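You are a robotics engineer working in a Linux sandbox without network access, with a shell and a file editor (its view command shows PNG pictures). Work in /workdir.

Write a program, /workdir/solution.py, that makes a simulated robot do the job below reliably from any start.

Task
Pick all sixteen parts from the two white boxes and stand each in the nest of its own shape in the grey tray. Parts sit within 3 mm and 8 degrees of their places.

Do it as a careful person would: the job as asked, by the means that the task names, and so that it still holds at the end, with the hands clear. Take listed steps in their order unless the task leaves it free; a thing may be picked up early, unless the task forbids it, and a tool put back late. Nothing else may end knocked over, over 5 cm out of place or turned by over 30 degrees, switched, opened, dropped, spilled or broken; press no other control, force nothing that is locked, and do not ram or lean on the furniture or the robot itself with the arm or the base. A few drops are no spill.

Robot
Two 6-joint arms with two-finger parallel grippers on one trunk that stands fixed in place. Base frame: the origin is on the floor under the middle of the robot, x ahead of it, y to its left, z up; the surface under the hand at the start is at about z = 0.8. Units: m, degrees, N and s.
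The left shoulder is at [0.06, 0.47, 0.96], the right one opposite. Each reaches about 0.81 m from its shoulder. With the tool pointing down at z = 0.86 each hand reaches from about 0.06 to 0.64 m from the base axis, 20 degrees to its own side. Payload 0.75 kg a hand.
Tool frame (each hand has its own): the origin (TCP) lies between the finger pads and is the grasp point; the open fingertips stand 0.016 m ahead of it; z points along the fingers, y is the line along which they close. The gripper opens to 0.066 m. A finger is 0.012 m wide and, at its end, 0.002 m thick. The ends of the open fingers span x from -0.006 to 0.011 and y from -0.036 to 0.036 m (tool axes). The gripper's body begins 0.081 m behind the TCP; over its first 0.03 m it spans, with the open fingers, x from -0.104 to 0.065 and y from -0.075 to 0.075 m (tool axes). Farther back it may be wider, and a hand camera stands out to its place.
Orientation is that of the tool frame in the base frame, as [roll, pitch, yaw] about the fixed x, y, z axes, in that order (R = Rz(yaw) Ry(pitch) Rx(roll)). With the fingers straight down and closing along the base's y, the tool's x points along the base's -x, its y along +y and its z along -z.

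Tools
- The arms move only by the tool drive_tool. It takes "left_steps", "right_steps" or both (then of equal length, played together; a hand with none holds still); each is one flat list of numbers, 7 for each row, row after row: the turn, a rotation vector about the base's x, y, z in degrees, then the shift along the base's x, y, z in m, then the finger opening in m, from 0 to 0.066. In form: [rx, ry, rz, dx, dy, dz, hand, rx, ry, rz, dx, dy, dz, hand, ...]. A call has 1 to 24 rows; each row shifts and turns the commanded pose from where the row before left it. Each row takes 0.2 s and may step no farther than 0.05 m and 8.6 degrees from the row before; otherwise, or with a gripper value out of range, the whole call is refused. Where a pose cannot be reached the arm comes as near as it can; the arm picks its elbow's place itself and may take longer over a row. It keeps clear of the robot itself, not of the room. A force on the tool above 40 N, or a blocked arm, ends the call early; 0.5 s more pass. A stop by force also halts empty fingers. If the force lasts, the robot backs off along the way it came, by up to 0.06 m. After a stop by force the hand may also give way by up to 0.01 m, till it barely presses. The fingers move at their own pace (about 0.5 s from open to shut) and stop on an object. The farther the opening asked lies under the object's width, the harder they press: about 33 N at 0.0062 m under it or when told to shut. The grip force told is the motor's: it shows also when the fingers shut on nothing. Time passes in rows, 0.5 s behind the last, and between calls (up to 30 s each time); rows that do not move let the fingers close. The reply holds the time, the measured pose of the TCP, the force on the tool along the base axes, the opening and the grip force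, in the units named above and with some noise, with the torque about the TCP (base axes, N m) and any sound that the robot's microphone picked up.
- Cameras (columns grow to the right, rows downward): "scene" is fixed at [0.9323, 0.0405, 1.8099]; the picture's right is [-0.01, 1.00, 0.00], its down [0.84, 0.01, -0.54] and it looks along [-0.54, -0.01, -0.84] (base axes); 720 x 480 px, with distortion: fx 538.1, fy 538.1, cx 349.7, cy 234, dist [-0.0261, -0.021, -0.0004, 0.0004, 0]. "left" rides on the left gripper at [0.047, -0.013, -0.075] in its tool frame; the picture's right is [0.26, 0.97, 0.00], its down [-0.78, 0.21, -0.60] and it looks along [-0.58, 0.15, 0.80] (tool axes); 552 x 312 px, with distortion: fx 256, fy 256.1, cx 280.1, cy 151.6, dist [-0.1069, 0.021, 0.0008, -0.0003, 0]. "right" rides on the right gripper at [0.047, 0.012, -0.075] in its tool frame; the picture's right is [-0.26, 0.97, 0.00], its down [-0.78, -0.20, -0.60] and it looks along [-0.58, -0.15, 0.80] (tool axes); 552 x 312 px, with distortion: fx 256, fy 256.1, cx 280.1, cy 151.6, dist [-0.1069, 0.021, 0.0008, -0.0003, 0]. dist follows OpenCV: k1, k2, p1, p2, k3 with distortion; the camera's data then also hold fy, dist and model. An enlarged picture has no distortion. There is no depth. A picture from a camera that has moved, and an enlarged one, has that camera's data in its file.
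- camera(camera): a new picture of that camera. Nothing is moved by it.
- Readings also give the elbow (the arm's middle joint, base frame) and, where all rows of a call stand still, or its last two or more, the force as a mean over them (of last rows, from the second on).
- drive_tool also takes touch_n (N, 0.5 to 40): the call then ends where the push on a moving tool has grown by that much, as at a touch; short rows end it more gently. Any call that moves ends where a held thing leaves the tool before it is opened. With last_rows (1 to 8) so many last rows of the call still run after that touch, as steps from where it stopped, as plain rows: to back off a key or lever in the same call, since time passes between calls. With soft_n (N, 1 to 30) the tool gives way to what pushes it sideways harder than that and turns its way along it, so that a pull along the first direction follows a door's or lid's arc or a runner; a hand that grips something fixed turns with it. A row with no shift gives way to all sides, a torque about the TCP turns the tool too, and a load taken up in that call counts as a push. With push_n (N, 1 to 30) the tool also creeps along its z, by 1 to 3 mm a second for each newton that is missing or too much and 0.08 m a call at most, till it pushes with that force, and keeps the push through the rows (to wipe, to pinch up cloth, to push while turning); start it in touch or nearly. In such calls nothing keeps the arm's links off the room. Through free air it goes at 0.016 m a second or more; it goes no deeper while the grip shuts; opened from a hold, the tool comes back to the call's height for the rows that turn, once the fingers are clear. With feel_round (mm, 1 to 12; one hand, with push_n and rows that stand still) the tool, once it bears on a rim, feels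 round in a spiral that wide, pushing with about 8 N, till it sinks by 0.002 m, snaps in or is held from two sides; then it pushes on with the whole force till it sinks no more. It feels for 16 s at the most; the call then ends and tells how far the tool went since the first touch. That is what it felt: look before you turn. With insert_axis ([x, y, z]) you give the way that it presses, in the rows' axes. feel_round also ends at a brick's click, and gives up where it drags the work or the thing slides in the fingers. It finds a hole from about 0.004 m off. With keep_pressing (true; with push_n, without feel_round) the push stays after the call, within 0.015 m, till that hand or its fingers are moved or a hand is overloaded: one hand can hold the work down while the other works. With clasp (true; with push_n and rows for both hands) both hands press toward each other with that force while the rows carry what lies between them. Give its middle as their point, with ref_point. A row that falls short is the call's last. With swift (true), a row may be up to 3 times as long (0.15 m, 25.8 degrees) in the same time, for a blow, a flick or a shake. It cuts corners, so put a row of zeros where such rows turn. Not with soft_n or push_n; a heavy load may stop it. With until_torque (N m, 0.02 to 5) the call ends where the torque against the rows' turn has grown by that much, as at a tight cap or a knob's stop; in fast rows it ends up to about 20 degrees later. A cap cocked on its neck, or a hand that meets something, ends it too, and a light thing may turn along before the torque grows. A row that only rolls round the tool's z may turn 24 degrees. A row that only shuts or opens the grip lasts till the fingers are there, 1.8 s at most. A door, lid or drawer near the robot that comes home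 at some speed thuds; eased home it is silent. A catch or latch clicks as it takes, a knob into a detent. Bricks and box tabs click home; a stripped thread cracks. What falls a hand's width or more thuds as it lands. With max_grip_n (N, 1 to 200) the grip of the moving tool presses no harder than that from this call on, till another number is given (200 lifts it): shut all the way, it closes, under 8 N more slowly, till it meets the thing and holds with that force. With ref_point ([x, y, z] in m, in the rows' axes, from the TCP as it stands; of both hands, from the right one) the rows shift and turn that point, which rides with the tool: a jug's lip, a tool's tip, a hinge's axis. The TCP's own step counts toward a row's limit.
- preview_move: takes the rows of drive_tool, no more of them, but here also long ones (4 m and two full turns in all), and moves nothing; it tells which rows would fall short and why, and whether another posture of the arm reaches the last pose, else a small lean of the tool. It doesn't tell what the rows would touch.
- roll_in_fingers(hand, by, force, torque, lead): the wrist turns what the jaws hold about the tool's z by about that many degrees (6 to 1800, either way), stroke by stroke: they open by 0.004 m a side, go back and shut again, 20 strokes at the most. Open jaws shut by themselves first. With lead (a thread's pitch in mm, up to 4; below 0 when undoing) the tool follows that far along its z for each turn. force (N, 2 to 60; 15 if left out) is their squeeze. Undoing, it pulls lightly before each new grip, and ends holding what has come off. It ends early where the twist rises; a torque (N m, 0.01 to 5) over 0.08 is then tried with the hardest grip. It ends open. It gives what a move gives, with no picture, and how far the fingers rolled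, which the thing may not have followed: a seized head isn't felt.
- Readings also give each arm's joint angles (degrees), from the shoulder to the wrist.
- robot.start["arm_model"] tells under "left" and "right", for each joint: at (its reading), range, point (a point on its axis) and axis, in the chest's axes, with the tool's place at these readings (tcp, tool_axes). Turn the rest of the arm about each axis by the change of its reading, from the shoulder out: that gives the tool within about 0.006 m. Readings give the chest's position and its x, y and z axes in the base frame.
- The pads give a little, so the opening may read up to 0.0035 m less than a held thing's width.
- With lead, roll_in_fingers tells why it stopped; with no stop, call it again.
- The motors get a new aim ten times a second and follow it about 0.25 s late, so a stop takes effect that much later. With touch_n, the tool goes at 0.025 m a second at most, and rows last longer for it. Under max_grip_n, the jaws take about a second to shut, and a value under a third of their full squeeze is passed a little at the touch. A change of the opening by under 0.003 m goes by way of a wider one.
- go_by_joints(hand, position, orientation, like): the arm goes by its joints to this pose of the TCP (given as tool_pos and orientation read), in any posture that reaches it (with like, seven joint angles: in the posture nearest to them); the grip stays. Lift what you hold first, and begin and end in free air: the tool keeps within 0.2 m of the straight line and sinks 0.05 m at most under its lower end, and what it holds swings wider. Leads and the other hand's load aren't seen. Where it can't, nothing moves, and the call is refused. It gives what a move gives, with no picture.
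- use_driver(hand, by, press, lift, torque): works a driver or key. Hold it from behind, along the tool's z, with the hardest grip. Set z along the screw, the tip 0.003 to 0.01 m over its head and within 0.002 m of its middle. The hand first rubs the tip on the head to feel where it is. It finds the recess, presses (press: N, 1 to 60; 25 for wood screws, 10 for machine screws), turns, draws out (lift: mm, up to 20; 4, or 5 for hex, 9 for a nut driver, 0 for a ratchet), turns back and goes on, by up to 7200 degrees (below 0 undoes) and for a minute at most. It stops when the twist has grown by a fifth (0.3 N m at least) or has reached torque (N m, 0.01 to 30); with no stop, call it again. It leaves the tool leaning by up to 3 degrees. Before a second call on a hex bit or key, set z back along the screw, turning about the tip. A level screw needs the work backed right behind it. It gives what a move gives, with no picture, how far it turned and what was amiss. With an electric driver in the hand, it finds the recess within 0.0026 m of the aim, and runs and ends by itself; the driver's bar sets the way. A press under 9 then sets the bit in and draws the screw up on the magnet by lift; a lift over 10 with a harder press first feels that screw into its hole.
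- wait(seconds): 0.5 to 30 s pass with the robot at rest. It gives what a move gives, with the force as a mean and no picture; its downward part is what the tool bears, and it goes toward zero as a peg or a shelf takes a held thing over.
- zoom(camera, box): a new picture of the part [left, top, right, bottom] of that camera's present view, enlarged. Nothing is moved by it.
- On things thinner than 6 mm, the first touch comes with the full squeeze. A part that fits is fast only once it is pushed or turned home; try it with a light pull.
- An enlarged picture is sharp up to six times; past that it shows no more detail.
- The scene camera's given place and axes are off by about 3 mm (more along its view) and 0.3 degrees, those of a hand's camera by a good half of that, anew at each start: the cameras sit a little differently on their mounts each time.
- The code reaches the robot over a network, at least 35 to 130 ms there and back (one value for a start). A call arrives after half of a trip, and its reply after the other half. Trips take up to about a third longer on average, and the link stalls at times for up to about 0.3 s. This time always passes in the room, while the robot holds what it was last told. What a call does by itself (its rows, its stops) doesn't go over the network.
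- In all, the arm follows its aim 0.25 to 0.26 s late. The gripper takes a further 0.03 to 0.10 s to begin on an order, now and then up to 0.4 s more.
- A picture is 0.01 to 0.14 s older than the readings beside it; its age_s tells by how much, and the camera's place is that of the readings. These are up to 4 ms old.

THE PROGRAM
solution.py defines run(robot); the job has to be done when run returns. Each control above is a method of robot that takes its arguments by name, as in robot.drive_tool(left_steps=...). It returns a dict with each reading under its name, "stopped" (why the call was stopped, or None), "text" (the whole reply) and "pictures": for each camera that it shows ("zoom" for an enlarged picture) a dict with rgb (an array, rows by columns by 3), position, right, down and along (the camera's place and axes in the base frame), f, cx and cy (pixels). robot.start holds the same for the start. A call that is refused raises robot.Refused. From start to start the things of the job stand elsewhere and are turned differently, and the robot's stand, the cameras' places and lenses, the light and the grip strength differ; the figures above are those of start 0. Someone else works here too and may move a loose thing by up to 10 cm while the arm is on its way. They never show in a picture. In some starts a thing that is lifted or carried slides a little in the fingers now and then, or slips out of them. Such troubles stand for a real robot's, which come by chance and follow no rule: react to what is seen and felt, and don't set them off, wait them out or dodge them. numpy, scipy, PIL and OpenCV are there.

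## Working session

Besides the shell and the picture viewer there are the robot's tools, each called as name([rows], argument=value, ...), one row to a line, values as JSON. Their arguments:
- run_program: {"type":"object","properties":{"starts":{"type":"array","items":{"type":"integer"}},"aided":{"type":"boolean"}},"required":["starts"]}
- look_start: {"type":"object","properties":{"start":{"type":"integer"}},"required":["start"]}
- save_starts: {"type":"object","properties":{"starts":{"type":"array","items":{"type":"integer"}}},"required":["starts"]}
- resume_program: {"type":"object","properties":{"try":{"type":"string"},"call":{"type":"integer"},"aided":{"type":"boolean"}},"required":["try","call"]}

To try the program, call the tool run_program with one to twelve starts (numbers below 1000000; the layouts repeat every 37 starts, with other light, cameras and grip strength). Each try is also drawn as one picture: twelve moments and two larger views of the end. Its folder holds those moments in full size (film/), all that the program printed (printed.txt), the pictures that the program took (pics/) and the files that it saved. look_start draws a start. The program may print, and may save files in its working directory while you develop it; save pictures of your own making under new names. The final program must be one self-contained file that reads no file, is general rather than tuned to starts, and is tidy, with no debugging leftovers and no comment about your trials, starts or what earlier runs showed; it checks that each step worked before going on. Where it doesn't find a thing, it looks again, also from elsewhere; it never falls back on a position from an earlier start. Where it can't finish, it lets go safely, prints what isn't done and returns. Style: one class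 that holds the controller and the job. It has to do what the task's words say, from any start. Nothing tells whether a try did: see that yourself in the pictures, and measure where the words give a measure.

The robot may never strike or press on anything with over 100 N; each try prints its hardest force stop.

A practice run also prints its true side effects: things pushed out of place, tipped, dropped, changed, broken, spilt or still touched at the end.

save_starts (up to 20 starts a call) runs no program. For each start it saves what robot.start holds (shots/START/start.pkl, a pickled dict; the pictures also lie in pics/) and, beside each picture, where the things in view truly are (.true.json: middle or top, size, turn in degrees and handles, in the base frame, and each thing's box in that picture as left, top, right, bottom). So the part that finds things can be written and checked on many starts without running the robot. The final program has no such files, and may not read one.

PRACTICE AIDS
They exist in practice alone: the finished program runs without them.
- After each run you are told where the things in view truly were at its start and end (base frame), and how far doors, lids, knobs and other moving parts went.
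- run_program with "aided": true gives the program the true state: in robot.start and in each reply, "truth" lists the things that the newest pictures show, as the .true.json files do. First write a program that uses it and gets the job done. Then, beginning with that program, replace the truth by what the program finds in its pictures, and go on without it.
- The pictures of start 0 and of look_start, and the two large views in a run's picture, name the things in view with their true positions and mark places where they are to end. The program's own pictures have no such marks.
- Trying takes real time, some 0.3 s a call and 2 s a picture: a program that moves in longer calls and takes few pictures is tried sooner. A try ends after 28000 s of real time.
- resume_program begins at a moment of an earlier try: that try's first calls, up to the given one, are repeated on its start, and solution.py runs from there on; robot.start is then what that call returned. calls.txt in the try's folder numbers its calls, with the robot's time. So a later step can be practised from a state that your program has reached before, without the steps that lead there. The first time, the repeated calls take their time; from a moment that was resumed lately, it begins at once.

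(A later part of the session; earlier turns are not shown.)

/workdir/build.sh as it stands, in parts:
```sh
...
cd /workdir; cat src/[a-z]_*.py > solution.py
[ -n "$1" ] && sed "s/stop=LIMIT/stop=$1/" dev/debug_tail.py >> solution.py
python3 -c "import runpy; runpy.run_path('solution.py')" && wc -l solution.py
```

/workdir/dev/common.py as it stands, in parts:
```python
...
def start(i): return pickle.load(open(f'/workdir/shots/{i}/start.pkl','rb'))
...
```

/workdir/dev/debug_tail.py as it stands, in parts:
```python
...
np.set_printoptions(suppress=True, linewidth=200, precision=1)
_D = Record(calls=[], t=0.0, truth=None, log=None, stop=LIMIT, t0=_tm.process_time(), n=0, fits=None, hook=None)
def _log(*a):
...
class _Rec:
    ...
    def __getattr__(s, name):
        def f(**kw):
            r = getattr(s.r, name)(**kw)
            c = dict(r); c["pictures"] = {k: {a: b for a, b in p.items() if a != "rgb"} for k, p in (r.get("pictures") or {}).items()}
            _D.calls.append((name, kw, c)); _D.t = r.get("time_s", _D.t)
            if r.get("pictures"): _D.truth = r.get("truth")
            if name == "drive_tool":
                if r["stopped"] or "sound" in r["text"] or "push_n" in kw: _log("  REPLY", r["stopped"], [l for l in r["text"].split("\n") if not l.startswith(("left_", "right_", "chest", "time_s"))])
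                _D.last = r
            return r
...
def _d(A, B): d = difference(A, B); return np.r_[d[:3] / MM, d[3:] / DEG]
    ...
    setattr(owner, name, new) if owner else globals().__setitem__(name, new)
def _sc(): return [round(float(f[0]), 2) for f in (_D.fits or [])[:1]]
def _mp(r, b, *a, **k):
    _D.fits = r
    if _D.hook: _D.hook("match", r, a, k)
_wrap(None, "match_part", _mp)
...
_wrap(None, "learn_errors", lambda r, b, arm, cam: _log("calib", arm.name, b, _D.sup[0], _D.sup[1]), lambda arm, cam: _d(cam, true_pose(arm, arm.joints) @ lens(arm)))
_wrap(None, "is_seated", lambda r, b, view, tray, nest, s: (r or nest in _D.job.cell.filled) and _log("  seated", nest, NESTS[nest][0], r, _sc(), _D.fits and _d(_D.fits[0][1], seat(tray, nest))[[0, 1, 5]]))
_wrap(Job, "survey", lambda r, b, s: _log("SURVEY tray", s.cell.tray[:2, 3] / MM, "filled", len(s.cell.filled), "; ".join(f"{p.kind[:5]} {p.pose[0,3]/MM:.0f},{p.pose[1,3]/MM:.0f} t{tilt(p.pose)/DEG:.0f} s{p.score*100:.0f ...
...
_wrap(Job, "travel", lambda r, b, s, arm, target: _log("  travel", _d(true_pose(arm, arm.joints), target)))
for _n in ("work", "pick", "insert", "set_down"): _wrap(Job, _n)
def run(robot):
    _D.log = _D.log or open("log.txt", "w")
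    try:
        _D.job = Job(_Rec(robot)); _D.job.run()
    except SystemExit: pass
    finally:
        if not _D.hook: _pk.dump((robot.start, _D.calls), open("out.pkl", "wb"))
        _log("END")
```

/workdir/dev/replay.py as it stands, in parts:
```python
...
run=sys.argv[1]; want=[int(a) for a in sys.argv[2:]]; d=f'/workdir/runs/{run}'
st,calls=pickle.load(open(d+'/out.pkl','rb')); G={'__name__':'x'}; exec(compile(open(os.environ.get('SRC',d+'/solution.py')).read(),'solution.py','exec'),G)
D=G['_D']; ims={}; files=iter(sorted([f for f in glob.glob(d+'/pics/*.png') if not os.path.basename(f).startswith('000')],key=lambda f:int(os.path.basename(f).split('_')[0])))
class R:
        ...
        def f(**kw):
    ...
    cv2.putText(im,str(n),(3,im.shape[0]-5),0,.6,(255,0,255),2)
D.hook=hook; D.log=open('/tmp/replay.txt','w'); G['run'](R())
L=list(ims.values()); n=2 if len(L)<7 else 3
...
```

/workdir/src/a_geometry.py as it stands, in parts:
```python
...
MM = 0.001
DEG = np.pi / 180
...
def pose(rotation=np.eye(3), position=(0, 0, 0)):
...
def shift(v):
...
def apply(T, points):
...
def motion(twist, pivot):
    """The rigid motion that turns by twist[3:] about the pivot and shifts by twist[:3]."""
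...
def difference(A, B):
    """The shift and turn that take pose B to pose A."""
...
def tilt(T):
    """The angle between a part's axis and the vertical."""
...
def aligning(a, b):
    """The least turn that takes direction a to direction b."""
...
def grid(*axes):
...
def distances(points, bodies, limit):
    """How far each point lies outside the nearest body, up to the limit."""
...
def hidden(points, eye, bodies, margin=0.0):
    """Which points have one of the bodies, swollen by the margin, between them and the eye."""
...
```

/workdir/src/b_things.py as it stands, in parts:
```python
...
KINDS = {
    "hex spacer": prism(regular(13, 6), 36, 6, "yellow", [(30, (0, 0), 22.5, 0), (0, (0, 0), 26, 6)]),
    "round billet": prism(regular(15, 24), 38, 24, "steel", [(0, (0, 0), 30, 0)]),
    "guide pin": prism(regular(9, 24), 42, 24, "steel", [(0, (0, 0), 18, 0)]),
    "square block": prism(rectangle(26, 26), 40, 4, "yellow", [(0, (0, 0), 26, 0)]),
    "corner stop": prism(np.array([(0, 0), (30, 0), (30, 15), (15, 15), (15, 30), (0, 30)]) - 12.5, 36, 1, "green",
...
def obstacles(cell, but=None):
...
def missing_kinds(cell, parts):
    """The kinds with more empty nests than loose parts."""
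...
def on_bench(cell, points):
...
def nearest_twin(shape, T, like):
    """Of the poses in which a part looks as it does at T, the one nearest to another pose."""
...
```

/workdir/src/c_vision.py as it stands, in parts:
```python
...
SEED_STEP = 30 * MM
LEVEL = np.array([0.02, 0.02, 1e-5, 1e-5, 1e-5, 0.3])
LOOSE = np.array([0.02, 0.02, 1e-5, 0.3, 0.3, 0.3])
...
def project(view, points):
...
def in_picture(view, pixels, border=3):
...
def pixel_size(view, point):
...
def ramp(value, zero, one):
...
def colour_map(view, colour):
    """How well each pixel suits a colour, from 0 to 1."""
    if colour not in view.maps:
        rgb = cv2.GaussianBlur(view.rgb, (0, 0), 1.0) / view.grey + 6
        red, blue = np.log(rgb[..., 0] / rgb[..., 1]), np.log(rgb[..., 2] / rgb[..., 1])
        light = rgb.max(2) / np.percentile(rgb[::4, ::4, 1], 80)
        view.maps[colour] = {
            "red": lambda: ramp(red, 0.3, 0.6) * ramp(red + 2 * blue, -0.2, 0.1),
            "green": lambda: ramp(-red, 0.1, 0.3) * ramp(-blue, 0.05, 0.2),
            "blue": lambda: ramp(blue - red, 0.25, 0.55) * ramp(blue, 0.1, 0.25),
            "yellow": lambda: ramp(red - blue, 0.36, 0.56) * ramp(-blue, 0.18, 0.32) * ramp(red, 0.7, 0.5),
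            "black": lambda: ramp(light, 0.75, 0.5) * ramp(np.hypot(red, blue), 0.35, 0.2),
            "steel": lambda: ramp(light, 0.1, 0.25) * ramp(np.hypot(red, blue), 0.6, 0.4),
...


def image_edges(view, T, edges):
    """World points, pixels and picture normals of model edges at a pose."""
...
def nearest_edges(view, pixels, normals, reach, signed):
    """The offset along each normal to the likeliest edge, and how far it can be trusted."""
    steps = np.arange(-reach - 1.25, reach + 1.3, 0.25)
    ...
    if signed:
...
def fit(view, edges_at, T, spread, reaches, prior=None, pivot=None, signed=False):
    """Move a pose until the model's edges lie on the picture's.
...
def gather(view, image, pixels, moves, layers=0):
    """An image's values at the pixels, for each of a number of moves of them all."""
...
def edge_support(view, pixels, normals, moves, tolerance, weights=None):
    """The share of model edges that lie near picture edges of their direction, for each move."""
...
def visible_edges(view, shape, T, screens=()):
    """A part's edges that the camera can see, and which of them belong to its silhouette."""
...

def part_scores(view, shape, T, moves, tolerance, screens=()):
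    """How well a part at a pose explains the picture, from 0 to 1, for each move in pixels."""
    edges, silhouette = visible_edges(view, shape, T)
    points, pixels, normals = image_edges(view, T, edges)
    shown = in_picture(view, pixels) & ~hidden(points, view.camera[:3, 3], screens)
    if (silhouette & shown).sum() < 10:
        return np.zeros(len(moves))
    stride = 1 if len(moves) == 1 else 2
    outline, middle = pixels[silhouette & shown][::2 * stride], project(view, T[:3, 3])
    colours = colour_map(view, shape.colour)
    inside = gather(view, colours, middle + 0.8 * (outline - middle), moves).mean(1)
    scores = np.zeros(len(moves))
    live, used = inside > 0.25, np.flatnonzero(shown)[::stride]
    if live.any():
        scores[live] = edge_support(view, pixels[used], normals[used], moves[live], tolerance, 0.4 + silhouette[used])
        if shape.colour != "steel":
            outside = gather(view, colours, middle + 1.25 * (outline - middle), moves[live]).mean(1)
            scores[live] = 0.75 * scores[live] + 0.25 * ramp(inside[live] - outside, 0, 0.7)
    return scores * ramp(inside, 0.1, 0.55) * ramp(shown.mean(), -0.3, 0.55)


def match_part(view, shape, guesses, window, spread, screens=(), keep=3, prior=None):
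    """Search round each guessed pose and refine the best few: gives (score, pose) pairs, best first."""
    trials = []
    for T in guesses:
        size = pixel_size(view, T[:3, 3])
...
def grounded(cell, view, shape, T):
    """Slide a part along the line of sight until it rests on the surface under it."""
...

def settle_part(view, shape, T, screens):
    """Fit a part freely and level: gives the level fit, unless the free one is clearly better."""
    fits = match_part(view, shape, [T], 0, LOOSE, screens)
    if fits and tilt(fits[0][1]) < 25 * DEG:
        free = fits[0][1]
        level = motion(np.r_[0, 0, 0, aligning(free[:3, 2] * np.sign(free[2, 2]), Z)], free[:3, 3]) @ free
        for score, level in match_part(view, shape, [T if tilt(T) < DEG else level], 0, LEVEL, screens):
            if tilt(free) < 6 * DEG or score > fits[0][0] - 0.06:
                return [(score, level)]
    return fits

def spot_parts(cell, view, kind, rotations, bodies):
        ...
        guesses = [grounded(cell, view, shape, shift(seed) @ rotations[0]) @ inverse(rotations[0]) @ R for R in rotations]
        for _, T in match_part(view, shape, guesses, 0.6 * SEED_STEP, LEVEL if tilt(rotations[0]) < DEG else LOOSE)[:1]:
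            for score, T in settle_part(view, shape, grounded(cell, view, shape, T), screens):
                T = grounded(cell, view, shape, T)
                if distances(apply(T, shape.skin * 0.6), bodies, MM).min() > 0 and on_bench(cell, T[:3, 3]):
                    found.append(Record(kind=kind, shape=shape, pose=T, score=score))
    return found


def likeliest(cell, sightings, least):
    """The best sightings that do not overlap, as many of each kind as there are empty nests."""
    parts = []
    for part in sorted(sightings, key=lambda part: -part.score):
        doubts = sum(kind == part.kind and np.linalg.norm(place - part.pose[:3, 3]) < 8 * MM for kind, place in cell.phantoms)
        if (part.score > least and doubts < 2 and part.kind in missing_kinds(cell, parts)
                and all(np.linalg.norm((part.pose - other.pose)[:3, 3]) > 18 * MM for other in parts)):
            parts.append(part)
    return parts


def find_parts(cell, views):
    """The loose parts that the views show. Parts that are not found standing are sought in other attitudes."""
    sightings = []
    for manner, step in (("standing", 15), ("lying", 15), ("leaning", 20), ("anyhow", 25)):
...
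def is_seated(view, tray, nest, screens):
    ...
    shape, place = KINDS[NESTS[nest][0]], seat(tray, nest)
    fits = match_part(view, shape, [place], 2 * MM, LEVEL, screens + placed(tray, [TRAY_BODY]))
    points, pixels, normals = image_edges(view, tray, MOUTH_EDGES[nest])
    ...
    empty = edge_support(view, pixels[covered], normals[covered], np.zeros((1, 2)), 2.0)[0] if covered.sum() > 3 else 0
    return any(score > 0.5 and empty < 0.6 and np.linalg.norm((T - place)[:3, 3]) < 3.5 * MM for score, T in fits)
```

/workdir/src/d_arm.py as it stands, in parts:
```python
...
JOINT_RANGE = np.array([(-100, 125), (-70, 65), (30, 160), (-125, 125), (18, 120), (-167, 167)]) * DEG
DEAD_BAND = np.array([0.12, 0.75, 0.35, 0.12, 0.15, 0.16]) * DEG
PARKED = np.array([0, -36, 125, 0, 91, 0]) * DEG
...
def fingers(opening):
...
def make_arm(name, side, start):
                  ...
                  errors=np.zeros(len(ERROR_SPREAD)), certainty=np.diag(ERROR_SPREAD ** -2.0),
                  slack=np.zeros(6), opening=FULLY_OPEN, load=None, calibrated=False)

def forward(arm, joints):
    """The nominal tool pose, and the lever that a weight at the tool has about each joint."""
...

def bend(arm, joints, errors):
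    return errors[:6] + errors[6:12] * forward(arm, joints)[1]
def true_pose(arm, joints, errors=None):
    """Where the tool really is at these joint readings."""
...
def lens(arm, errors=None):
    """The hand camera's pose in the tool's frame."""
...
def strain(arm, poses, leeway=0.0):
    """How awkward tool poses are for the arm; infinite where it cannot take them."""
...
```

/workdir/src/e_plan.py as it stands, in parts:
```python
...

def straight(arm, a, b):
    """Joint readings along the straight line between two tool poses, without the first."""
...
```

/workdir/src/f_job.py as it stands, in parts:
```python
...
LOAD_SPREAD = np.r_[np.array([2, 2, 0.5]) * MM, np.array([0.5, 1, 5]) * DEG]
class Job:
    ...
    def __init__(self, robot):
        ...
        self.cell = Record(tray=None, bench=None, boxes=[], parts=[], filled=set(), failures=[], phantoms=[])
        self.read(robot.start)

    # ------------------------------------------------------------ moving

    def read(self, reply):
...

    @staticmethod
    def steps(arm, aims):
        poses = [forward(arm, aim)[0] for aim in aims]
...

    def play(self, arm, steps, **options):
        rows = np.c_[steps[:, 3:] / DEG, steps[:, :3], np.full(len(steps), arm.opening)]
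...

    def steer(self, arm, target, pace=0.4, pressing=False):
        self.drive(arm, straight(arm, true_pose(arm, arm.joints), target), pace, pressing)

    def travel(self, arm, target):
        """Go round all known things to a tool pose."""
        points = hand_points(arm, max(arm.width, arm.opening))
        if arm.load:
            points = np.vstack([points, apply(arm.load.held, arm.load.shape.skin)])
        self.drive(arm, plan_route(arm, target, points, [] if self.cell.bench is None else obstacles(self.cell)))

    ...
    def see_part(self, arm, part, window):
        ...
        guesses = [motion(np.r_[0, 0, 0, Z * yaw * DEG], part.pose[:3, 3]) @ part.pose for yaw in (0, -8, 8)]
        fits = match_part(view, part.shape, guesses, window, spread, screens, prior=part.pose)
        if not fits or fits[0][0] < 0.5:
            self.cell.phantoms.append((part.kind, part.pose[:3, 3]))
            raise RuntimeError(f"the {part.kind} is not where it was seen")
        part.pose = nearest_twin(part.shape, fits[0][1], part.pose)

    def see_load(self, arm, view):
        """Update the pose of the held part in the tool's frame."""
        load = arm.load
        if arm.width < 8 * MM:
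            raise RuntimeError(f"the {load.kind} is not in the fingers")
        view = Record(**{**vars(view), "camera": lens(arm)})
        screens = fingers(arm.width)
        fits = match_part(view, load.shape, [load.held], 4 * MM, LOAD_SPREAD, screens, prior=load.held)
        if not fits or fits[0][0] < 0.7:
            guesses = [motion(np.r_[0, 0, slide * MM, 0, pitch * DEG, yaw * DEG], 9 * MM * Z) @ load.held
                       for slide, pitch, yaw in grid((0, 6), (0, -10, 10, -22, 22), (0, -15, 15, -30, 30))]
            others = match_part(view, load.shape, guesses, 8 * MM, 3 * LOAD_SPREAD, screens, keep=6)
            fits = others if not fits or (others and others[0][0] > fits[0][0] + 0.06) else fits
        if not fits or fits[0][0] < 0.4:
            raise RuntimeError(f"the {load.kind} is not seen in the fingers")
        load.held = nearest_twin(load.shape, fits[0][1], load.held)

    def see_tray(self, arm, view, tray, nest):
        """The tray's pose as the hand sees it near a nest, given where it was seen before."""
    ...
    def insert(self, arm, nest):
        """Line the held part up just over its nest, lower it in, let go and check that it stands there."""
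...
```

View /workdir/view/a.png

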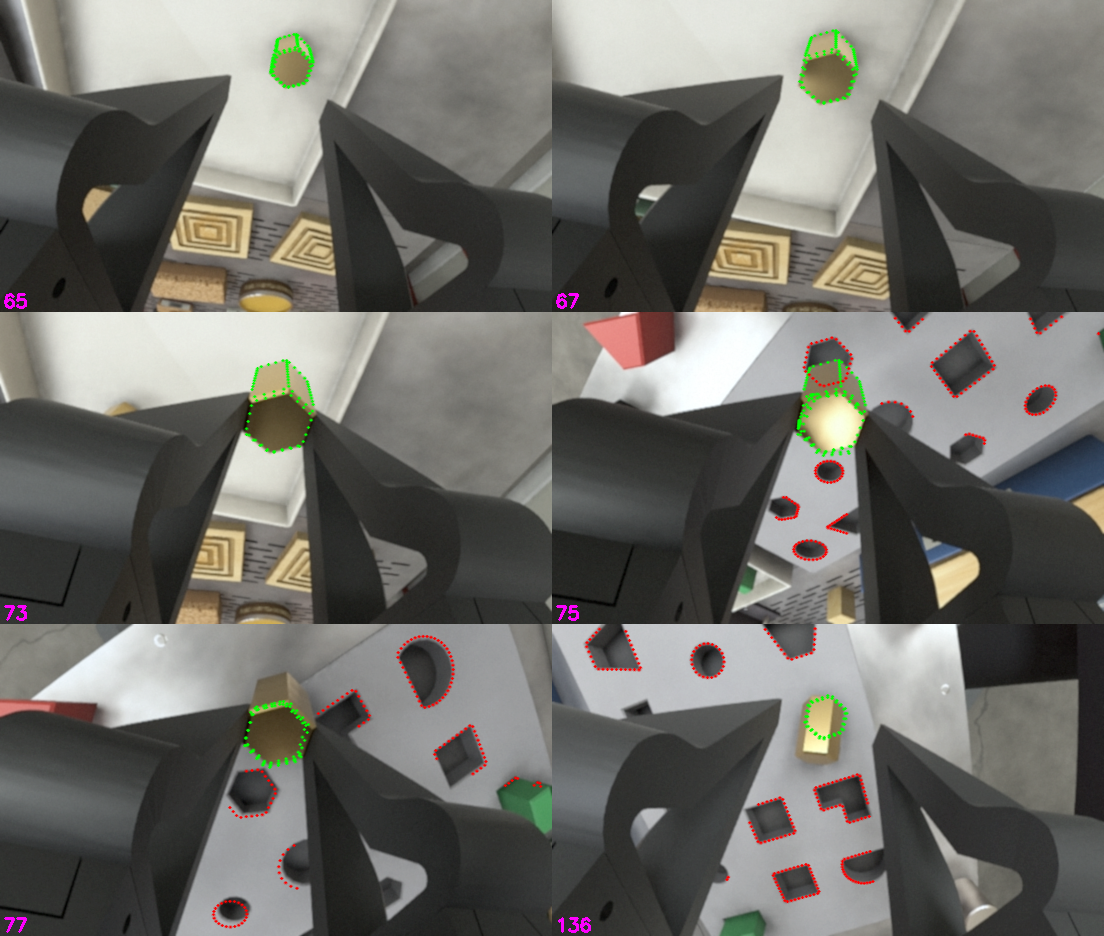

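```bash
cd /workdir && awk -F'[[ ]' '$2>=116 && $2<=136' runs/012_start9/log.txt
```

```text
[116 200s c87]   part [0.81] [ 3.6 -7.   0.1  0.   0.  -0. ]
[117 202s c87]   steer [-1.7  1.1 -2.4  0.3  0.3 -0.1]
[118 202s c87]   part [0.88] [-0.9  1.5 -0.1  0.   0.  -1.4]
[119 203s c87]   steer [-1.8 -0.7 -2.4  0.2  0.3  0.1]
[120 205s c87]   steer [-0.6 -0.  -1.1  0.1  0.   0. ]
[122 208s c87]   steer [ 0.7 -0.3 -2.9  0.3  0.2 -0. ]
[123 208s c87]   load [0.69] [ -8.    0.8   2.   -2.7 -21.    2.7] w 21.80
[124 213s c87]   travel [-0.1  0.7 -3.2  3.5  0.7 -0.1]
[125 213s c87]   load [0.77] [-1.5  0.1  4.4 -0.1  0.3 -4.9] w 21.80
[125 213s c87]   tray 148 0.79 [-0.3  0.6 -0.9 -0.2] miss [-0.9  2.6 33.1  3.9  2.3  4.6]
[126 215s c87]   steer [ 2.  -2.   1.7 -0.   0.   0.2]
[127 215s c87]   load [0.86] [-0.3 -0.2  0.  -0.1 -0.4  2.2] w 21.80
[127 215s c87]   tray 131 0.82 [ 0.4 -0.1 -0.8 -0.2] miss [ 2.2 -1.7  6.4  0.2 -1.  -1.6]
[128 216s c87]   steer [-0.8  0.3 -3.1  0.2  0.2 -0. ]
[129 216s c87]   load [0.72] [ 0.1  0.1 -0.   0.   0.  -1.8] w 21.80
[129 216s c87]   tray 119 0.84 [-0.1  0.3 -0.3 -0. ] miss [-1.2  0.2  1.3  0.4  0.8  1.6]
[130 217s c87]   steer [-0.2  0.4 -3.9 -0.2  0.4 -0. ]
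[131 217s c87]   load [0.73] [ 0.   0.  -0.1  0.   0.  -0.9] w 21.80
[131 217s c88]   tray 112 0.86 [ 0.2 -0.  -0.2 -0. ] miss [-0.8  0.4  0.3 -0.   0.7  0.9]
[132 219s c88]   PRESS [  1.1   1.5 -10.4  -0.2   0.9   1.3] F [-2.5, 4.5, 8.1]
[133 220s c88]   PRESS [  1.2   1.3 -10.6  -0.4   1.1   1.2] F [-3.5, 5.7, 14.9]
[135 224s c88]   steer [ 1.1 -0.7  2.6  0.   0.1 -0.4]
[136 224s c88]   tray 205 0.87 [0.2 0.1 0.3 0. ] 
[136 224s c88]   seated 13 hex spacer False [0.43] [-2.7 -1.5  1.3]
[136 224s c88] FAIL insert the hex spacer is not seen standing in its nest [0.43]
```

```bash
cd /workdir && cat > dev/ed.py <<'E'
def sub(f,*pairs):
    p='/workdir/'+f; s=open(p).read()
    for a,b in zip(pairs[::2],pairs[1::2]):
        assert s.count(a)==1,(s.count(a),a); s=s.replace(a,b)
    open(p,'w').write(s)
def redef(f,name,text):
    """replace a function or method by name"""
    import re
    p='/workdir/'+f; s=open(p).read(); m=re.search(r'^( *)def '+name+r'\(',s,re.M); ind=m.group(1)
    e=re.compile(r'\n+(?=\n {0,%d}[^ \n])|\n*\Z'%len(ind)).search(s,m.end())
    open(p,'w').write(s[:m.start()]+text.strip('\n')+s[e.start():])
E
cat > /tmp/e.py <<'E'
import sys; sys.path.insert(0,'/workdir/dev')
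from ed import *
V='src/c_vision.py'; J='src/f_job.py'; A='src/d_arm.py'
redef(V,'part_scores','''
def part_scores(view, shape, T, moves, tolerance, screens=()):
    """How well a part at a pose suits the picture (0 to 1), and how much of it it explains, for each move in pixels."""
    edges, silhouette = visible_edges(view, shape, T)
    points, pixels, normals = image_edges(view, T, edges)
    shown = in_picture(view, pixels) & ~hidden(points, view.camera[:3, 3], screens)
    scores = np.zeros(len(moves))
    if (silhouette & shown).sum() < 10:
        return scores, scores
    stride = 1 if len(moves) == 1 else 2
    outline, middle = pixels[silhouette & shown][::2 * stride], project(view, T[:3, 3])
    colours = colour_map(view, shape.colour)
    inside = gather(view, colours, middle + 0.8 * (outline - middle), moves).mean(1)
    live, used = inside > 0.25, np.flatnonzero(shown)[::stride]
    if not live.any():
        return scores, scores
    spots = pixels[used] @ [1, 1j] * pixel_size(view, T[:3, 3])
    weights = (0.5 + 0.5 * silhouette[used]) / np.maximum(1 - abs(spots - spots[:, None]) / (3 * MM * stride), 0).sum(1)
    scores[live] = edge_support(view, pixels[used], normals[used], moves[live], tolerance, weights)
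    if shape.colour not in ("steel", "brass"):
        outside = gather(view, colours, middle + 1.25 * (outline - middle), moves[live]).mean(1)
        scores[live] = 0.75 * scores[live] + 0.25 * ramp(inside[live] - outside, 0, 0.7)
    scores *= ramp(inside, 0.1, 0.55) * ramp(shown.mean(), -0.3, 0.55)
    return scores, np.maximum(scores - 0.35, 0) * weights.sum()
''')
redef(V,'match_part','''
def match_part(view, shape, guesses, window, spread, screens=(), keep=3, prior=None, pivot=None):
    """Search round each guessed pose and refine the best few: gives the fit that explains most."""
    trials = []
    for T in guesses:
        size = pixel_size(view, T[:3, 3])
        step = max(2, round(1.2 * MM / size))
        line = np.arange(-round(window / size / step), round(window / size / step) + 1) * step
        moves = grid(line, line)
        _, evidence = part_scores(view, shape, T, moves, 1.6 * step, screens)
        trials.append((evidence.max(), T, moves[evidence.argmax()], step))
    best = Record(score=0, evidence=0, pose=guesses[0])
    for evidence, guess, move, step in sorted(trials, key=lambda trial: -trial[0])[:keep]:
        if evidence == 0:
            break
        across = view.camera[:3, :2].T * MM
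        rates = project(view, guess[:3, 3] + across) - project(view, guess[:3, 3])
        T = shift(move @ np.linalg.inv(rates) @ across) @ guess
        T = fit(view, lambda P: visible_edges(view, shape, P, screens)[0], T, spread,
                (2 * step, 1.5 * step, 1.5 * step, 2.5, 2, 2), prior, pivot)
        (score,), (evidence,) = part_scores(view, shape, T, np.zeros((1, 2)), max(2.2, 0.7 * step), screens)
        if evidence > best.evidence:
            best = Record(score=score, evidence=evidence, pose=T)
    return best
''')
redef(V,'settle_part','''
def settle_part(view, shape, T, screens):
    """Fit a part freely and level: gives the level fit, unless the free one is clearly better."""
    free = match_part(view, shape, [T], 0, LOOSE, screens)
    if tilt(free.pose) > 25 * DEG:
        return free
    upright = motion(np.r_[0, 0, 0, aligning(free.pose[:3, 2] * np.sign(free.pose[2, 2]), Z)], free.pose[:3, 3]) @ free.pose
    level = match_part(view, shape, [T if tilt(T) < DEG else upright], 0, LEVEL, screens)
    return level if tilt(free.pose) < 6 * DEG or level.evidence > 0.87 * free.evidence else free
''')
sub(V,'''        for _, T in match_part(view, shape, guesses, 0.6 * SEED_STEP, LEVEL if tilt(rotations[0]) < DEG else LOOSE)[:1]:
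            for score, T in settle_part(view, shape, grounded(cell, view, shape, T), screens):
                T = grounded(cell, view, shape, T)
                if distances(apply(T, shape.skin * 0.6), bodies, MM).min() > 0 and on_bench(cell, T[:3, 3]):
                    found.append(Record(kind=kind, shape=shape, pose=T, score=score))
''','''        match = match_part(view, shape, guesses, 0.6 * SEED_STEP, LEVEL if tilt(rotations[0]) < DEG else LOOSE, screens)
        if match.score > 0.4:
            match = settle_part(view, shape, grounded(cell, view, shape, match.pose), screens)
            T = grounded(cell, view, shape, match.pose)
            if distances(apply(T, shape.skin * 0.6), bodies, MM).min() > 0 and on_bench(cell, T[:3, 3]):
                found.append(Record(kind=kind, shape=shape, pose=T, score=match.score, evidence=match.evidence))
''','''            "yellow": lambda''','''            "brass": lambda: np.maximum(ramp(red - blue, 0.15, 0.35) * ramp(-blue, 0.08, 0.2) * ramp(red, 0.7, 0.5),
                                        0.5 * ramp(view.rgb[..., 0], 235, 250)),
            "wood": lambda''')
redef(V,'likeliest','''
def likeliest(cell, sightings, least):
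    """The best sightings that do not overlap, as many of each kind as there are empty nests."""
    def near(part, others, reach):
        return [other for other in others if np.linalg.norm((part.pose - other.pose)[:3, 3]) < reach]

    parts, sightings = [], [part for part in sightings if part.score > least]
    for part in sorted(sightings, key=lambda part: -part.score):
        doubts = sum(other.kind == part.kind for other in near(part, cell.phantoms, 8 * MM))
        outdone = any(other.kind == part.kind and other.evidence > part.evidence for other in near(part, sightings, 18 * MM))
        if doubts < 2 and not outdone and part.kind in missing_kinds(cell, parts) and not near(part, parts, 18 * MM):
            parts.append(part)
    return parts
''')
sub(V,"    fits = match_part(view, shape, [place]","    match = match_part(view, shape, [place]","return any(score > 0.5 and empty < 0.6 and np.linalg.norm((T - place)[:3, 3]) < 3.5 * MM for score, T in fits)","return match.score > 0.5 and empty < 0.6 and np.linalg.norm((match.pose - place)[:3, 3]) < 3.5 * MM")
sub('src/b_things.py','36, 6, "yellow"','36, 6, "brass"','40, 4, "yellow"','40, 4, "wood"')
sub(A,"DEAD_BAND = np.array([0.12, 0.75, 0.35, 0.12, 0.15, 0.16]) * DEG","DEAD_BAND = np.array([0.16, 0.78, 0.42, 0.13, 0.21, 0.15]) * DEG\nDROOP = np.array([0, 2.4, 1.3, 0.7, 0.8, 0]) * DEG  # how far a joint hangs below its command, per metre of lever","slack=np.zeros(6), ","aim=None, ",
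"def bend(",'''def command_for(arm, joints):
    """The command that would hold the joints at these readings if they had no friction."""
    return joints - DROOP * forward(arm, joints)[1]


def bend(''')
redef(J,'drive','''
    def drive(self, arm, path, pace, learning):
        """Follow a path of joint readings, leading each joint by its dead band.

        The robot does not report its command. The estimate of it takes up a share (learning) of what the move missed.
        """
        aims, expected = [arm.aim], command_for(arm, arm.joints)
        lead = np.clip(arm.aim - expected, -DEAD_BAND, DEAD_BAND)
        for before, after in zip([arm.joints] + path, path):
            lead = np.clip(lead + 8 * (after - before), -DEAD_BAND, DEAD_BAND)
            aims.append(command_for(arm, after) + lead)
            expected = np.clip(expected, aims[-1] - DEAD_BAND, aims[-1] + DEAD_BAND)
        reply = self.play(arm, paced(arm, aims, pace))
        arm.aim = aims[-1] + (1 if "out of reach" in reply["text"] else learning) * (command_for(arm, arm.joints) - expected)
''')
s=open('/workdir/'+J).read(); a=s.index("    @staticmethod\n    def steps"); b=s.index("    def play("); open('/workdir/'+J,'w').write(s[:a]+s[b:])
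redef(J,'play','''
    def play(self, arm, steps):
        rows = np.c_[steps[:, 3:] / DEG, steps[:, :3], np.full(len(steps), arm.opening)]
        for first in range(0, len(rows), 24):
            reply = self.robot.drive_tool(**{arm.name + "_steps": rows[first:first + 24].ravel().tolist()})
            self.read(reply)
            if reply["stopped"]:
                arm.aim = command_for(arm, arm.joints)
                raise RuntimeError(f"the {arm.name} arm was stopped ({reply['stopped']})")
        return reply
''')
redef(J,'steer','''
    def steer(self, arm, target, pace=0.4, pressing=False):
        """Go straight to a tool pose nearby."""
        if strain(arm, target, 9 * DEG) == np.inf:
            raise RuntimeError(f"the {arm.name} arm cannot reach far enough")
        self.drive(arm, straight(arm, true_pose(arm, arm.joints), target), pace, 0 if pressing else 0.3)
''')
sub(J,"else obstacles(self.cell)))","else obstacles(self.cell)), 1, 0.5)","        self.read(robot.start)\n","        self.read(robot.start)\n        for arm in self.arms:\n            arm.aim = command_for(arm, arm.joints)\n",
'''        fits = match_part(view, part.shape, guesses, window, spread, screens, prior=part.pose)
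        if not fits or fits[0][0] < 0.5:
            self.cell.phantoms.append((part.kind, part.pose[:3, 3]))
''','''        match = match_part(view, part.shape, guesses, window, spread, screens, prior=part.pose)
        if match.score < 0.5:
            self.cell.phantoms.append(part)
''',"nearest_twin(part.shape, fits[0][1], part.pose)","nearest_twin(part.shape, match.pose, part.pose)")
redef(J,'see_load','''
    def see_load(self, arm, view):
        """Update the pose of the held part in the tool's frame."""
        load, pads = arm.load, 9 * MM * Z
        if arm.width < 8 * MM:
            raise RuntimeError(f"the {load.kind} is not in the fingers")
        view = Record(**{**vars(view), "camera": lens(arm)})
        screens = fingers(arm.width)
        match = match_part(view, load.shape, [load.held], 3 * MM, LOAD_SPREAD, screens, prior=load.held, pivot=pads)
        if match.score < 0.68:
            guesses = [motion(np.r_[0, 0, slide * MM, 0, pitch * DEG, yaw * DEG], pads) @ load.held
                       for slide, pitch, yaw in grid((0, 6), (0, -10, 10, -22, 22), (0, -15, 15, -30, 30))]
            moved = match_part(view, load.shape, guesses, 6 * MM, 3 * LOAD_SPREAD, screens, keep=6, pivot=pads)
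            match = moved if moved.evidence > 1.25 * match.evidence else match
        if match.score < 0.4:
            raise RuntimeError(f"the {load.kind} is not seen in the fingers")
        load.held = nearest_twin(load.shape, match.pose, load.held)
''')
sub('src/e_plan.py',"def straight(",'''def paced(arm, aims, pace):
    """Steps of the commanded pose, one for each row, that pass through joint commands at a share of full speed."""
    def steps_through(commands):
        poses = [forward(arm, command)[0] for command in commands]
        steps = np.array([difference(after, before) for before, after in zip(poses, poses[1:])])
        return steps, (np.linalg.norm(steps.reshape(-1, 2, 3), axis=2) / LONGEST_ROW).max(1) + 1e-6

    marks = np.r_[0, np.cumsum(steps_through(aims)[1])]
    count = int(marks[-1] / (0.7 * pace))
    speeds = np.r_[0.4, np.ones(count), 0.6, 0.25] if count else np.ones(1)
    times = np.r_[0, np.cumsum(speeds)] / speeds.sum() * marks[-1]
    steps, shares = steps_through(np.transpose([np.interp(times, marks, angles) for angles in np.transpose(aims)]))
    splits = np.ceil(shares + 0.01).astype(int)
    return np.repeat(steps / splits[:, None], splits, 0)


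def straight(''',"PAD_X = ","LONGEST_ROW = (0.05, 8.6 * DEG)\nPAD_X = ")
sub('dev/debug_tail.py',"def _sc(): return [round(float(f[0]), 2) for f in (_D.fits or [])[:1]]","def _sc():\n    s = '/'.join(f'{100*f.score:.0f}' for f in _D.recent[-2:]); _D.recent = []; return s",
"    _D.fits = r\n","    _D.fits = r; _D.recent = _D.recent[-1:] + [r]\n","fits=None,","fits=None, recent=[], found=[], cache=[],","_D.fits and _d(_D.fits[0][1],","_d(_D.fits.pose,",
'for _n in ("work"','''_fp = find_parts
def find_parts(*a):
    r = [Record(**p, shape=KINDS[p["kind"]]) for p in _D.cache.pop(0)] if _D.cache else _fp(*a)
    _D.found.append([{k: v for k, v in vars(p).items() if k != "shape"} for p in r]); _D.recent = []
    return r
for _n in ("work"''',"(robot.start, _D.calls)","(robot.start, _D.calls, _D.found)",'"sound" in r["text"] or "push_n" in kw','any(not l.startswith(("left_", "right_", "chest", "time_s")) and "joints allow" not in l for l in r["text"].split("\\n"))','"chest", "time_s"))])','"chest", "time_s")) and "joints allow" not in l])')
sub('dev/replay.py',"st,calls=","st,calls,found=","D.hook=hook;","D.hook=hook; D.cache=found;")
sub('dev/t16.py',"st,calls=","st,calls,_=")
E
python3 /tmp/e.py && ./build.sh 30
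```

```text
1478 solution.py
```

run_program(starts=[0,2,3,7,8,9], aided=true)

```text
start 0: the program ran to its end; ended at 592 s after 444 calls; force stops 0; side effects: none; picture: runs/013_start0/film.png
truly, at the start (base frame, m): grey nest tray middle [0.41, -0.04, 0.811], turned -90.0 degrees; hex spacer middle [0.445, -0.432, 0.822], turned 63.0 degrees; hex spacer middle [0.501, 0.157, 0.818], turned 1.0 degrees; hex spacer middle [0.283, 0.022, 0.818], turned 132.0 degrees; round billet middle [0.322, 0.417, 0.819], turned -37.0 degrees; round billet middle [0.43, 0.215, 0.823], turned -26.0 degrees; guide pin middle [0.482, 0.302, 0.825], turned 102.0 degrees; guide pin middle [0.427, 0.429, 0.821], turned 121.0 degrees; square block middle [0.529, -0.355, 0.823], turned -111.0 degrees; square block middle [0.323, -0.404, 0.824], turned -173.0 degrees; corner stop middle [0.281, 0.14, 0.818], turned -83.0 degrees; corner stop middle [0.652, -0.226, 0.818], turned -17.0 degrees; clamp wedge middle [0.458, 0.479, 0.818], turned 130.0 degrees; clamp wedge middle [0.462, -0.354, 0.822], turned 64.0 degrees; feed cam middle [0.301, -0.539, 0.818], turned -80.0 degrees; feed cam middle [0.53, -0.491, 0.818], turned 86.0 degrees
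truly, at the end (base frame, m): grey nest tray middle [0.41, -0.04, 0.811], turned -90.0 degrees; hex spacer middle [0.354, -0.068, 0.826], turned 150.0 degrees; hex spacer middle [0.467, -0.041, 0.826], turned -120.0 degrees; hex spacer middle [0.409, 0.072, 0.826], turned 120.0 degrees; round billet middle [0.322, 0.417, 0.819], turned -37.0 degrees; round billet middle [0.353, 0.1, 0.827], turned -32.0 degrees; guide pin middle [0.41, 0.016, 0.829], turned 83.0 degrees; guide pin middle [0.354, -0.123, 0.829], turned 91.0 degrees; square block middle [0.41, -0.096, 0.828], turned 0.0 degrees; square block middle [0.409, -0.152, 0.828], turned -180.0 degrees; corner stop middle [0.464, -0.098, 0.826], turned -180.0 degrees; corner stop middle [0.356, -0.183, 0.826], turned -90.0 degrees; clamp wedge middle [0.353, 0.044, 0.826], turned 90.0 degrees; clamp wedge middle [0.467, 0.015, 0.826], turned -180.0 degrees; feed cam middle [0.467, -0.156, 0.826], turned -179.0 degrees; feed cam middle [0.471, 0.072, 0.826], turned -90.0 degrees
Looking again, because the feed cam is not seen standing in its nest.
Looking again, because the tray was not found.
Looking again, because the tray was not found.
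Looking again, because the tray was not found.
Not done. Empty nests: round billet

start 2: the program crashed; ended at 595 s after 400 calls; force stops 0; side effects: none; picture: runs/013_start2/film.png
truly, at the start (base frame, m): grey nest tray middle [0.51, 0.06, 0.811], turned -90.0 degrees; hex spacer middle [0.698, -0.143, 0.818], turned -119.0 degrees; hex spacer middle [0.578, 0.463, 0.822], turned 78.0 degrees; hex spacer middle [0.474, 0.453, 0.822], turned -90.0 degrees; round billet middle [0.384, 0.374, 0.819], turned -38.0 degrees; round billet middle [0.39, 0.536, 0.819], turned -158.0 degrees; guide pin middle [0.549, 0.561, 0.821], turned 162.0 degrees; guide pin middle [0.563, 0.302, 0.825], turned -41.0 degrees; square block middle [0.601, -0.423, 0.82], turned -125.0 degrees; square block middle [0.426, -0.396, 0.82], turned -159.0 degrees; corner stop middle [0.462, 0.556, 0.818], turned 75.0 degrees; corner stop middle [0.499, -0.431, 0.818], turned -164.0 degrees; clamp wedge middle [0.533, 0.442, 0.822], turned -83.0 degrees; clamp wedge middle [0.366, -0.054, 0.818], turned 62.0 degrees; feed cam middle [0.651, -0.141, 0.818], turned -100.0 degrees; feed cam middle [0.454, -0.321, 0.822], turned 13.0 degrees
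truly, at the end (base frame, m): grey nest tray middle [0.51, 0.06, 0.811], turned -90.0 degrees; hex spacer middle [0.698, -0.143, 0.818], turned -119.0 degrees; hex spacer middle [0.454, 0.032, 0.826], turned -30.0 degrees; hex spacer middle [0.509, 0.172, 0.826], turned -60.0 degrees; round billet middle [0.454, 0.2, 0.827], turned -53.0 degrees; round billet middle [0.51, 0.059, 0.827], turned 144.0 degrees; guide pin middle [0.549, 0.561, 0.821], turned 162.0 degrees; guide pin middle [0.51, 0.115, 0.829], turned -71.0 degrees; square block middle [0.511, 0.004, 0.828], turned 0.0 degrees; corner stop middle [0.564, 0.002, 0.826], turned 180.0 degrees; corner stop middle [0.456, -0.082, 0.826], turned -90.0 degrees; clamp wedge middle [0.566, 0.115, 0.826], turned 180.0 degrees; clamp wedge middle [0.453, 0.144, 0.826], turned 90.0 degrees; feed cam middle [0.651, -0.141, 0.818], turned -100.0 degrees; feed cam middle [0.566, -0.056, 0.826], turned -180.0 degrees; pusher head middle [0.38, -0.279, 0.822], turned 44.0 degrees
Looking again, because the hex spacer is not in the fingers.
Looking again, because the left arm was stopped (stopped in row 2 (left hand): the held thing left the tool; the commanded pose is now the measured one).
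Looking again, because the feed cam did not go into its nest.
Looking again, because the left arm cannot reach far enough.
Looking again, because the left arm cannot reach far enough.
Looking again, because the left arm cannot reach far enough.
Looking again, because the left arm cannot reach far enough.
Traceback (most recent call last):
  File "solution.py", line 1474, in run
    _D.job = Job(_Rec(robot)); _D.job.run()
                               ~~~~~~~~~~^^
  File "solution.py", line 1394, in run
    self.free_hands()
    ~~~~~~~~~~~~~~~^^
  File "solution.py", line 1357, in free_hands
    self.steer(arm, raised(tool, BENCH_Z + 0.1 - tool[2, 3]))
    ~~~~~~~~~~^^^^^^^^^^^^^^^^^^^^^^^^^^^^^^^^^^^^^^^^^^^^^^^
  File "solution.py", line 1429, in new
    try: r = old(*a, **k)
             ~~~^^^^^^^^^
  File "solution.py", line 1110, in steer
    raise RuntimeError(f"the {arm.name} arm cannot reach far enough")
RuntimeError: the left arm cannot reach far enough

start 3: the program ran to its end; ended at 586 s after 386 calls; force stops 0; side effects: none; picture: runs/013_start3/film.png
truly, at the start (base frame, m): grey nest tray middle [0.475, -0.001, 0.811], turned -89.0 degrees; hex spacer middle [0.51, -0.216, 0.822], turned 64.0 degrees; hex spacer middle [0.406, 0.247, 0.822], turned 153.0 degrees; hex spacer middle [0.508, 0.278, 0.822], turned -126.0 degrees; round billet middle [0.408, 0.493, 0.819], turned 166.0 degrees; round billet middle [0.472, 0.459, 0.819], turned -3.0 degrees; guide pin middle [0.534, 0.39, 0.825], turned -57.0 degrees; guide pin middle [0.326, 0.402, 0.821], turned -31.0 degrees; square block middle [0.639, -0.179, 0.82], turned -156.0 degrees; square block middle [0.409, -0.287, 0.824], turned -161.0 degrees; corner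 stop middle [0.53, 0.496, 0.818], turned 102.0 degrees; corner stop middle [0.455, -0.342, 0.822], turned -99.0 degrees; clamp wedge middle [0.339, 0.162, 0.818], turned -51.0 degrees; clamp wedge middle [0.388, -0.488, 0.818], turned -81.0 degrees; feed cam middle [0.724, -0.234, 0.818], turned -14.0 degrees; feed cam middle [0.697, -0.17, 0.818], turned -72.0 degrees
truly, at the end (base frame, m): grey nest tray middle [0.475, -0.001, 0.811], turned -89.0 degrees; hex spacer middle [0.53, 0.001, 0.826], turned 2.0 degrees; hex spacer middle [0.42, -0.031, 0.826], turned 152.0 degrees; hex spacer middle [0.472, 0.112, 0.826], turned -179.0 degrees; round billet middle [0.415, 0.137, 0.827], turned 115.0 degrees; round billet middle [0.475, -0.002, 0.827], turned 4.0 degrees; guide pin middle [0.474, 0.054, 0.829], turned -92.0 degrees; guide pin middle [0.421, -0.086, 0.829], turned -48.0 degrees; square block middle [0.639, -0.179, 0.82], turned -156.0 degrees; square block middle [0.477, -0.113, 0.828], turned -179.0 degrees; corner stop middle [0.53, -0.057, 0.826], turned -179.0 degrees; corner stop middle [0.425, -0.144, 0.826], turned -88.0 degrees; clamp wedge middle [0.415, 0.082, 0.826], turned 92.0 degrees; clamp wedge middle [0.53, 0.055, 0.826], turned -178.0 degrees; feed cam middle [0.724, -0.234, 0.818], turned -14.0 degrees; feed cam middle [0.697, -0.17, 0.818], turned -72.0 degrees
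Looking again, because the corner stop is not seen standing in its nest.
Looking again, because the feed cam is not where it was seen.
Looking again, because the feed cam is not where it was seen.
Looking again, because the feed cam is not where it was seen.
Not done. Empty nests: square block, feed cam, feed cam

start 7: the program ran to its end; ended at 701 s after 477 calls; force stops 0; side effects: none; picture: runs/013_start7/film.png
truly, at the start (base frame, m): grey nest tray middle [0.468, -0.058, 0.811], turned -92.0 degrees; hex spacer middle [0.541, -0.401, 0.822], turned 28.0 degrees; hex spacer middle [0.393, 0.433, 0.818], turned -57.0 degrees; hex spacer middle [0.324, 0.274, 0.818], turned 27.0 degrees; round billet middle [0.456, 0.337, 0.823], turned -167.0 degrees; round billet middle [0.559, 0.434, 0.819], turned 103.0 degrees; guide pin middle [0.346, 0.179, 0.821], turned -84.0 degrees; guide pin middle [0.342, 0.083, 0.821], turned 21.0 degrees; square block middle [0.627, -0.284, 0.82], turned -1.0 degrees; square block middle [0.332, -0.489, 0.82], turned -96.0 degrees; corner stop middle [0.518, 0.336, 0.822], turned 39.0 degrees; corner stop middle [0.395, -0.419, 0.822], turned 176.0 degrees; clamp wedge middle [0.516, 0.275, 0.822], turned 90.0 degrees; clamp wedge middle [0.397, -0.299, 0.822], turned 23.0 degrees; feed cam middle [0.331, -0.178, 0.818], turned -106.0 degrees; feed cam middle [0.33, -0.323, 0.818], turned 25.0 degrees
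truly, at the end (base frame, m): grey nest tray middle [0.468, -0.058, 0.811], turned -92.0 degrees; hex spacer middle [0.411, -0.083, 0.826], turned 27.0 degrees; hex spacer middle [0.524, -0.06, 0.826], turned 178.0 degrees; hex spacer middle [0.472, 0.053, 0.826], turned -3.0 degrees; round billet middle [0.468, -0.059, 0.827], turned 173.0 degrees; round billet middle [0.417, 0.083, 0.827], turned 66.0 degrees; guide pin middle [0.47, -0.003, 0.829], turned -123.0 degrees; guide pin middle [0.409, -0.14, 0.829], turned 5.0 degrees; square block middle [0.466, -0.114, 0.828], turned 88.0 degrees; square block middle [0.464, -0.17, 0.828], turned -92.0 degrees; corner stop middle [0.518, -0.119, 0.826], turned 178.0 degrees; corner stop middle [0.408, -0.199, 0.826], turned -92.0 degrees; clamp wedge middle [0.414, 0.027, 0.826], turned 88.0 degrees; clamp wedge middle [0.527, -0.005, 0.826], turned 178.0 degrees; feed cam middle [0.52, -0.177, 0.826], turned -179.0 degrees; feed cam middle [0.533, 0.052, 0.826], turned -93.0 degrees
Looking again, because the tray was not found.
Looking again, because the tray was not found.
Looking again, because the tray was not found.
Not done. Empty nests:

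start 8: the program ran to its end; ended at 670 s after 515 calls; force stops 0; side effects: none; picture: runs/013_start8/film.png
truly, at the start (base frame, m): grey nest tray middle [0.425, 0.031, 0.811], turned 87.0 degrees; hex spacer middle [0.351, -0.298, 0.822], turned 18.0 degrees; hex spacer middle [0.348, 0.249, 0.822], turned 84.0 degrees; hex spacer middle [0.391, 0.311, 0.822], turned -7.0 degrees; round billet middle [0.438, 0.317, 0.823], turned 163.0 degrees; round billet middle [0.363, 0.522, 0.819], turned -176.0 degrees; guide pin middle [0.464, 0.238, 0.825], turned -74.0 degrees; guide pin middle [0.281, 0.183, 0.821], turned 54.0 degrees; square block middle [0.33, -0.366, 0.824], turned 0.0 degrees; square block middle [0.279, -0.309, 0.82], turned 59.0 degrees; corner stop middle [0.279, 0.354, 0.818], turned -6.0 degrees; corner stop middle [0.495, -0.467, 0.818], turned -63.0 degrees; clamp wedge middle [0.392, 0.465, 0.818], turned 0.0 degrees; clamp wedge middle [0.35, -0.471, 0.818], turned -30.0 degrees; feed cam middle [0.296, 0.005, 0.818], turned 3.0 degrees; feed cam middle [0.419, -0.375, 0.822], turned 21.0 degrees
truly, at the end (base frame, m): grey nest tray middle [0.425, 0.031, 0.811], turned 87.0 degrees; hex spacer middle [0.42, -0.08, 0.826], turned 57.0 degrees; hex spacer middle [0.483, 0.056, 0.826], turned 87.0 degrees; hex spacer middle [0.369, 0.033, 0.826], turned -63.0 degrees; round billet middle [0.475, -0.112, 0.827], turned 132.0 degrees; round billet middle [0.425, 0.031, 0.827], turned 81.0 degrees; guide pin middle [0.485, 0.112, 0.829], turned -128.0 degrees; guide pin middle [0.422, -0.026, 0.829], turned 51.0 degrees; square block middle [0.428, 0.088, 0.828], turned -93.0 degrees; square block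 middle [0.431, 0.142, 0.828], turned -92.0 degrees; corner stop middle [0.375, 0.091, 0.826], turned -3.0 degrees; corner stop middle [0.485, 0.171, 0.826], turned 87.0 degrees; clamp wedge middle [0.478, -0.057, 0.826], turned -93.0 degrees; clamp wedge middle [0.366, -0.021, 0.826], turned -3.0 degrees; feed cam middle [0.359, -0.079, 0.826], turned 88.0 degrees; feed cam middle [0.375, 0.15, 0.826], turned 1.0 degrees
Looking again, because the square block is not seen standing in its nest.
Looking again, because the tray was not found.
Looking again, because the tray was not found.
Looking again, because the tray was not found.
Not done. Empty nests:

start 9: the program ran to its end; ended at 707 s after 495 calls; force stops 0; side effects: none; picture: runs/013_start9/film.png
truly, at the start (base frame, m): grey nest tray middle [0.476, 0.054, 0.811], turned 94.0 degrees; hex spacer middle [0.376, -0.438, 0.818], turned 71.0 degrees; hex spacer middle [0.44, 0.435, 0.822], turned -179.0 degrees; hex spacer middle [0.507, 0.339, 0.822], turned -177.0 degrees; round billet middle [0.34, 0.447, 0.819], turned 98.0 degrees; round billet middle [0.329, 0.233, 0.819], turned -11.0 degrees; guide pin middle [0.324, 0.395, 0.821], turned -125.0 degrees; guide pin middle [0.326, 0.323, 0.821], turned -145.0 degrees; square block middle [0.466, -0.163, 0.824], turned 137.0 degrees; square block middle [0.66, -0.142, 0.82], turned -175.0 degrees; corner stop middle [0.46, 0.55, 0.818], turned 67.0 degrees; corner stop middle [0.523, -0.181, 0.822], turned -87.0 degrees; clamp wedge middle [0.334, -0.02, 0.818], turned -126.0 degrees; clamp wedge middle [0.335, -0.294, 0.818], turned -28.0 degrees; feed cam middle [0.522, -0.23, 0.822], turned 134.0 degrees; feed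 cam middle [0.474, -0.422, 0.818], turned 92.0 degrees
truly, at the end (base frame, m): grey nest tray middle [0.476, 0.054, 0.811], turned 94.0 degrees; hex spacer middle [0.483, -0.058, 0.826], turned 124.0 degrees; hex spacer middle [0.42, 0.05, 0.826], turned 64.0 degrees; hex spacer middle [0.53, 0.086, 0.826], turned 154.0 degrees; round billet middle [0.541, -0.081, 0.827], turned 11.0 degrees; round billet middle [0.476, 0.054, 0.827], turned -10.0 degrees; guide pin middle [0.479, -0.001, 0.829], turned -173.0 degrees; guide pin middle [0.526, 0.142, 0.829], turned -159.0 degrees; square block middle [0.468, 0.166, 0.828], turned -176.0 degrees; square block middle [0.472, 0.11, 0.828], turned -86.0 degrees; corner stop middle [0.52, 0.199, 0.826], turned 94.0 degrees; corner stop middle [0.419, 0.108, 0.826], turned 4.0 degrees; clamp wedge middle [0.424, -0.005, 0.826], turned 4.0 degrees; clamp wedge middle [0.537, -0.026, 0.826], turned -86.0 degrees; feed cam middle [0.412, 0.166, 0.826], turned 3.0 degrees; feed cam middle [0.422, -0.062, 0.826], turned 94.0 degrees
Looking again, because the guide pin is not where it was seen.
Looking again, because the tray was not found.
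Looking again, because the tray was not found.
Looking again, because the tray was not found.
Not done. Empty nests:
```

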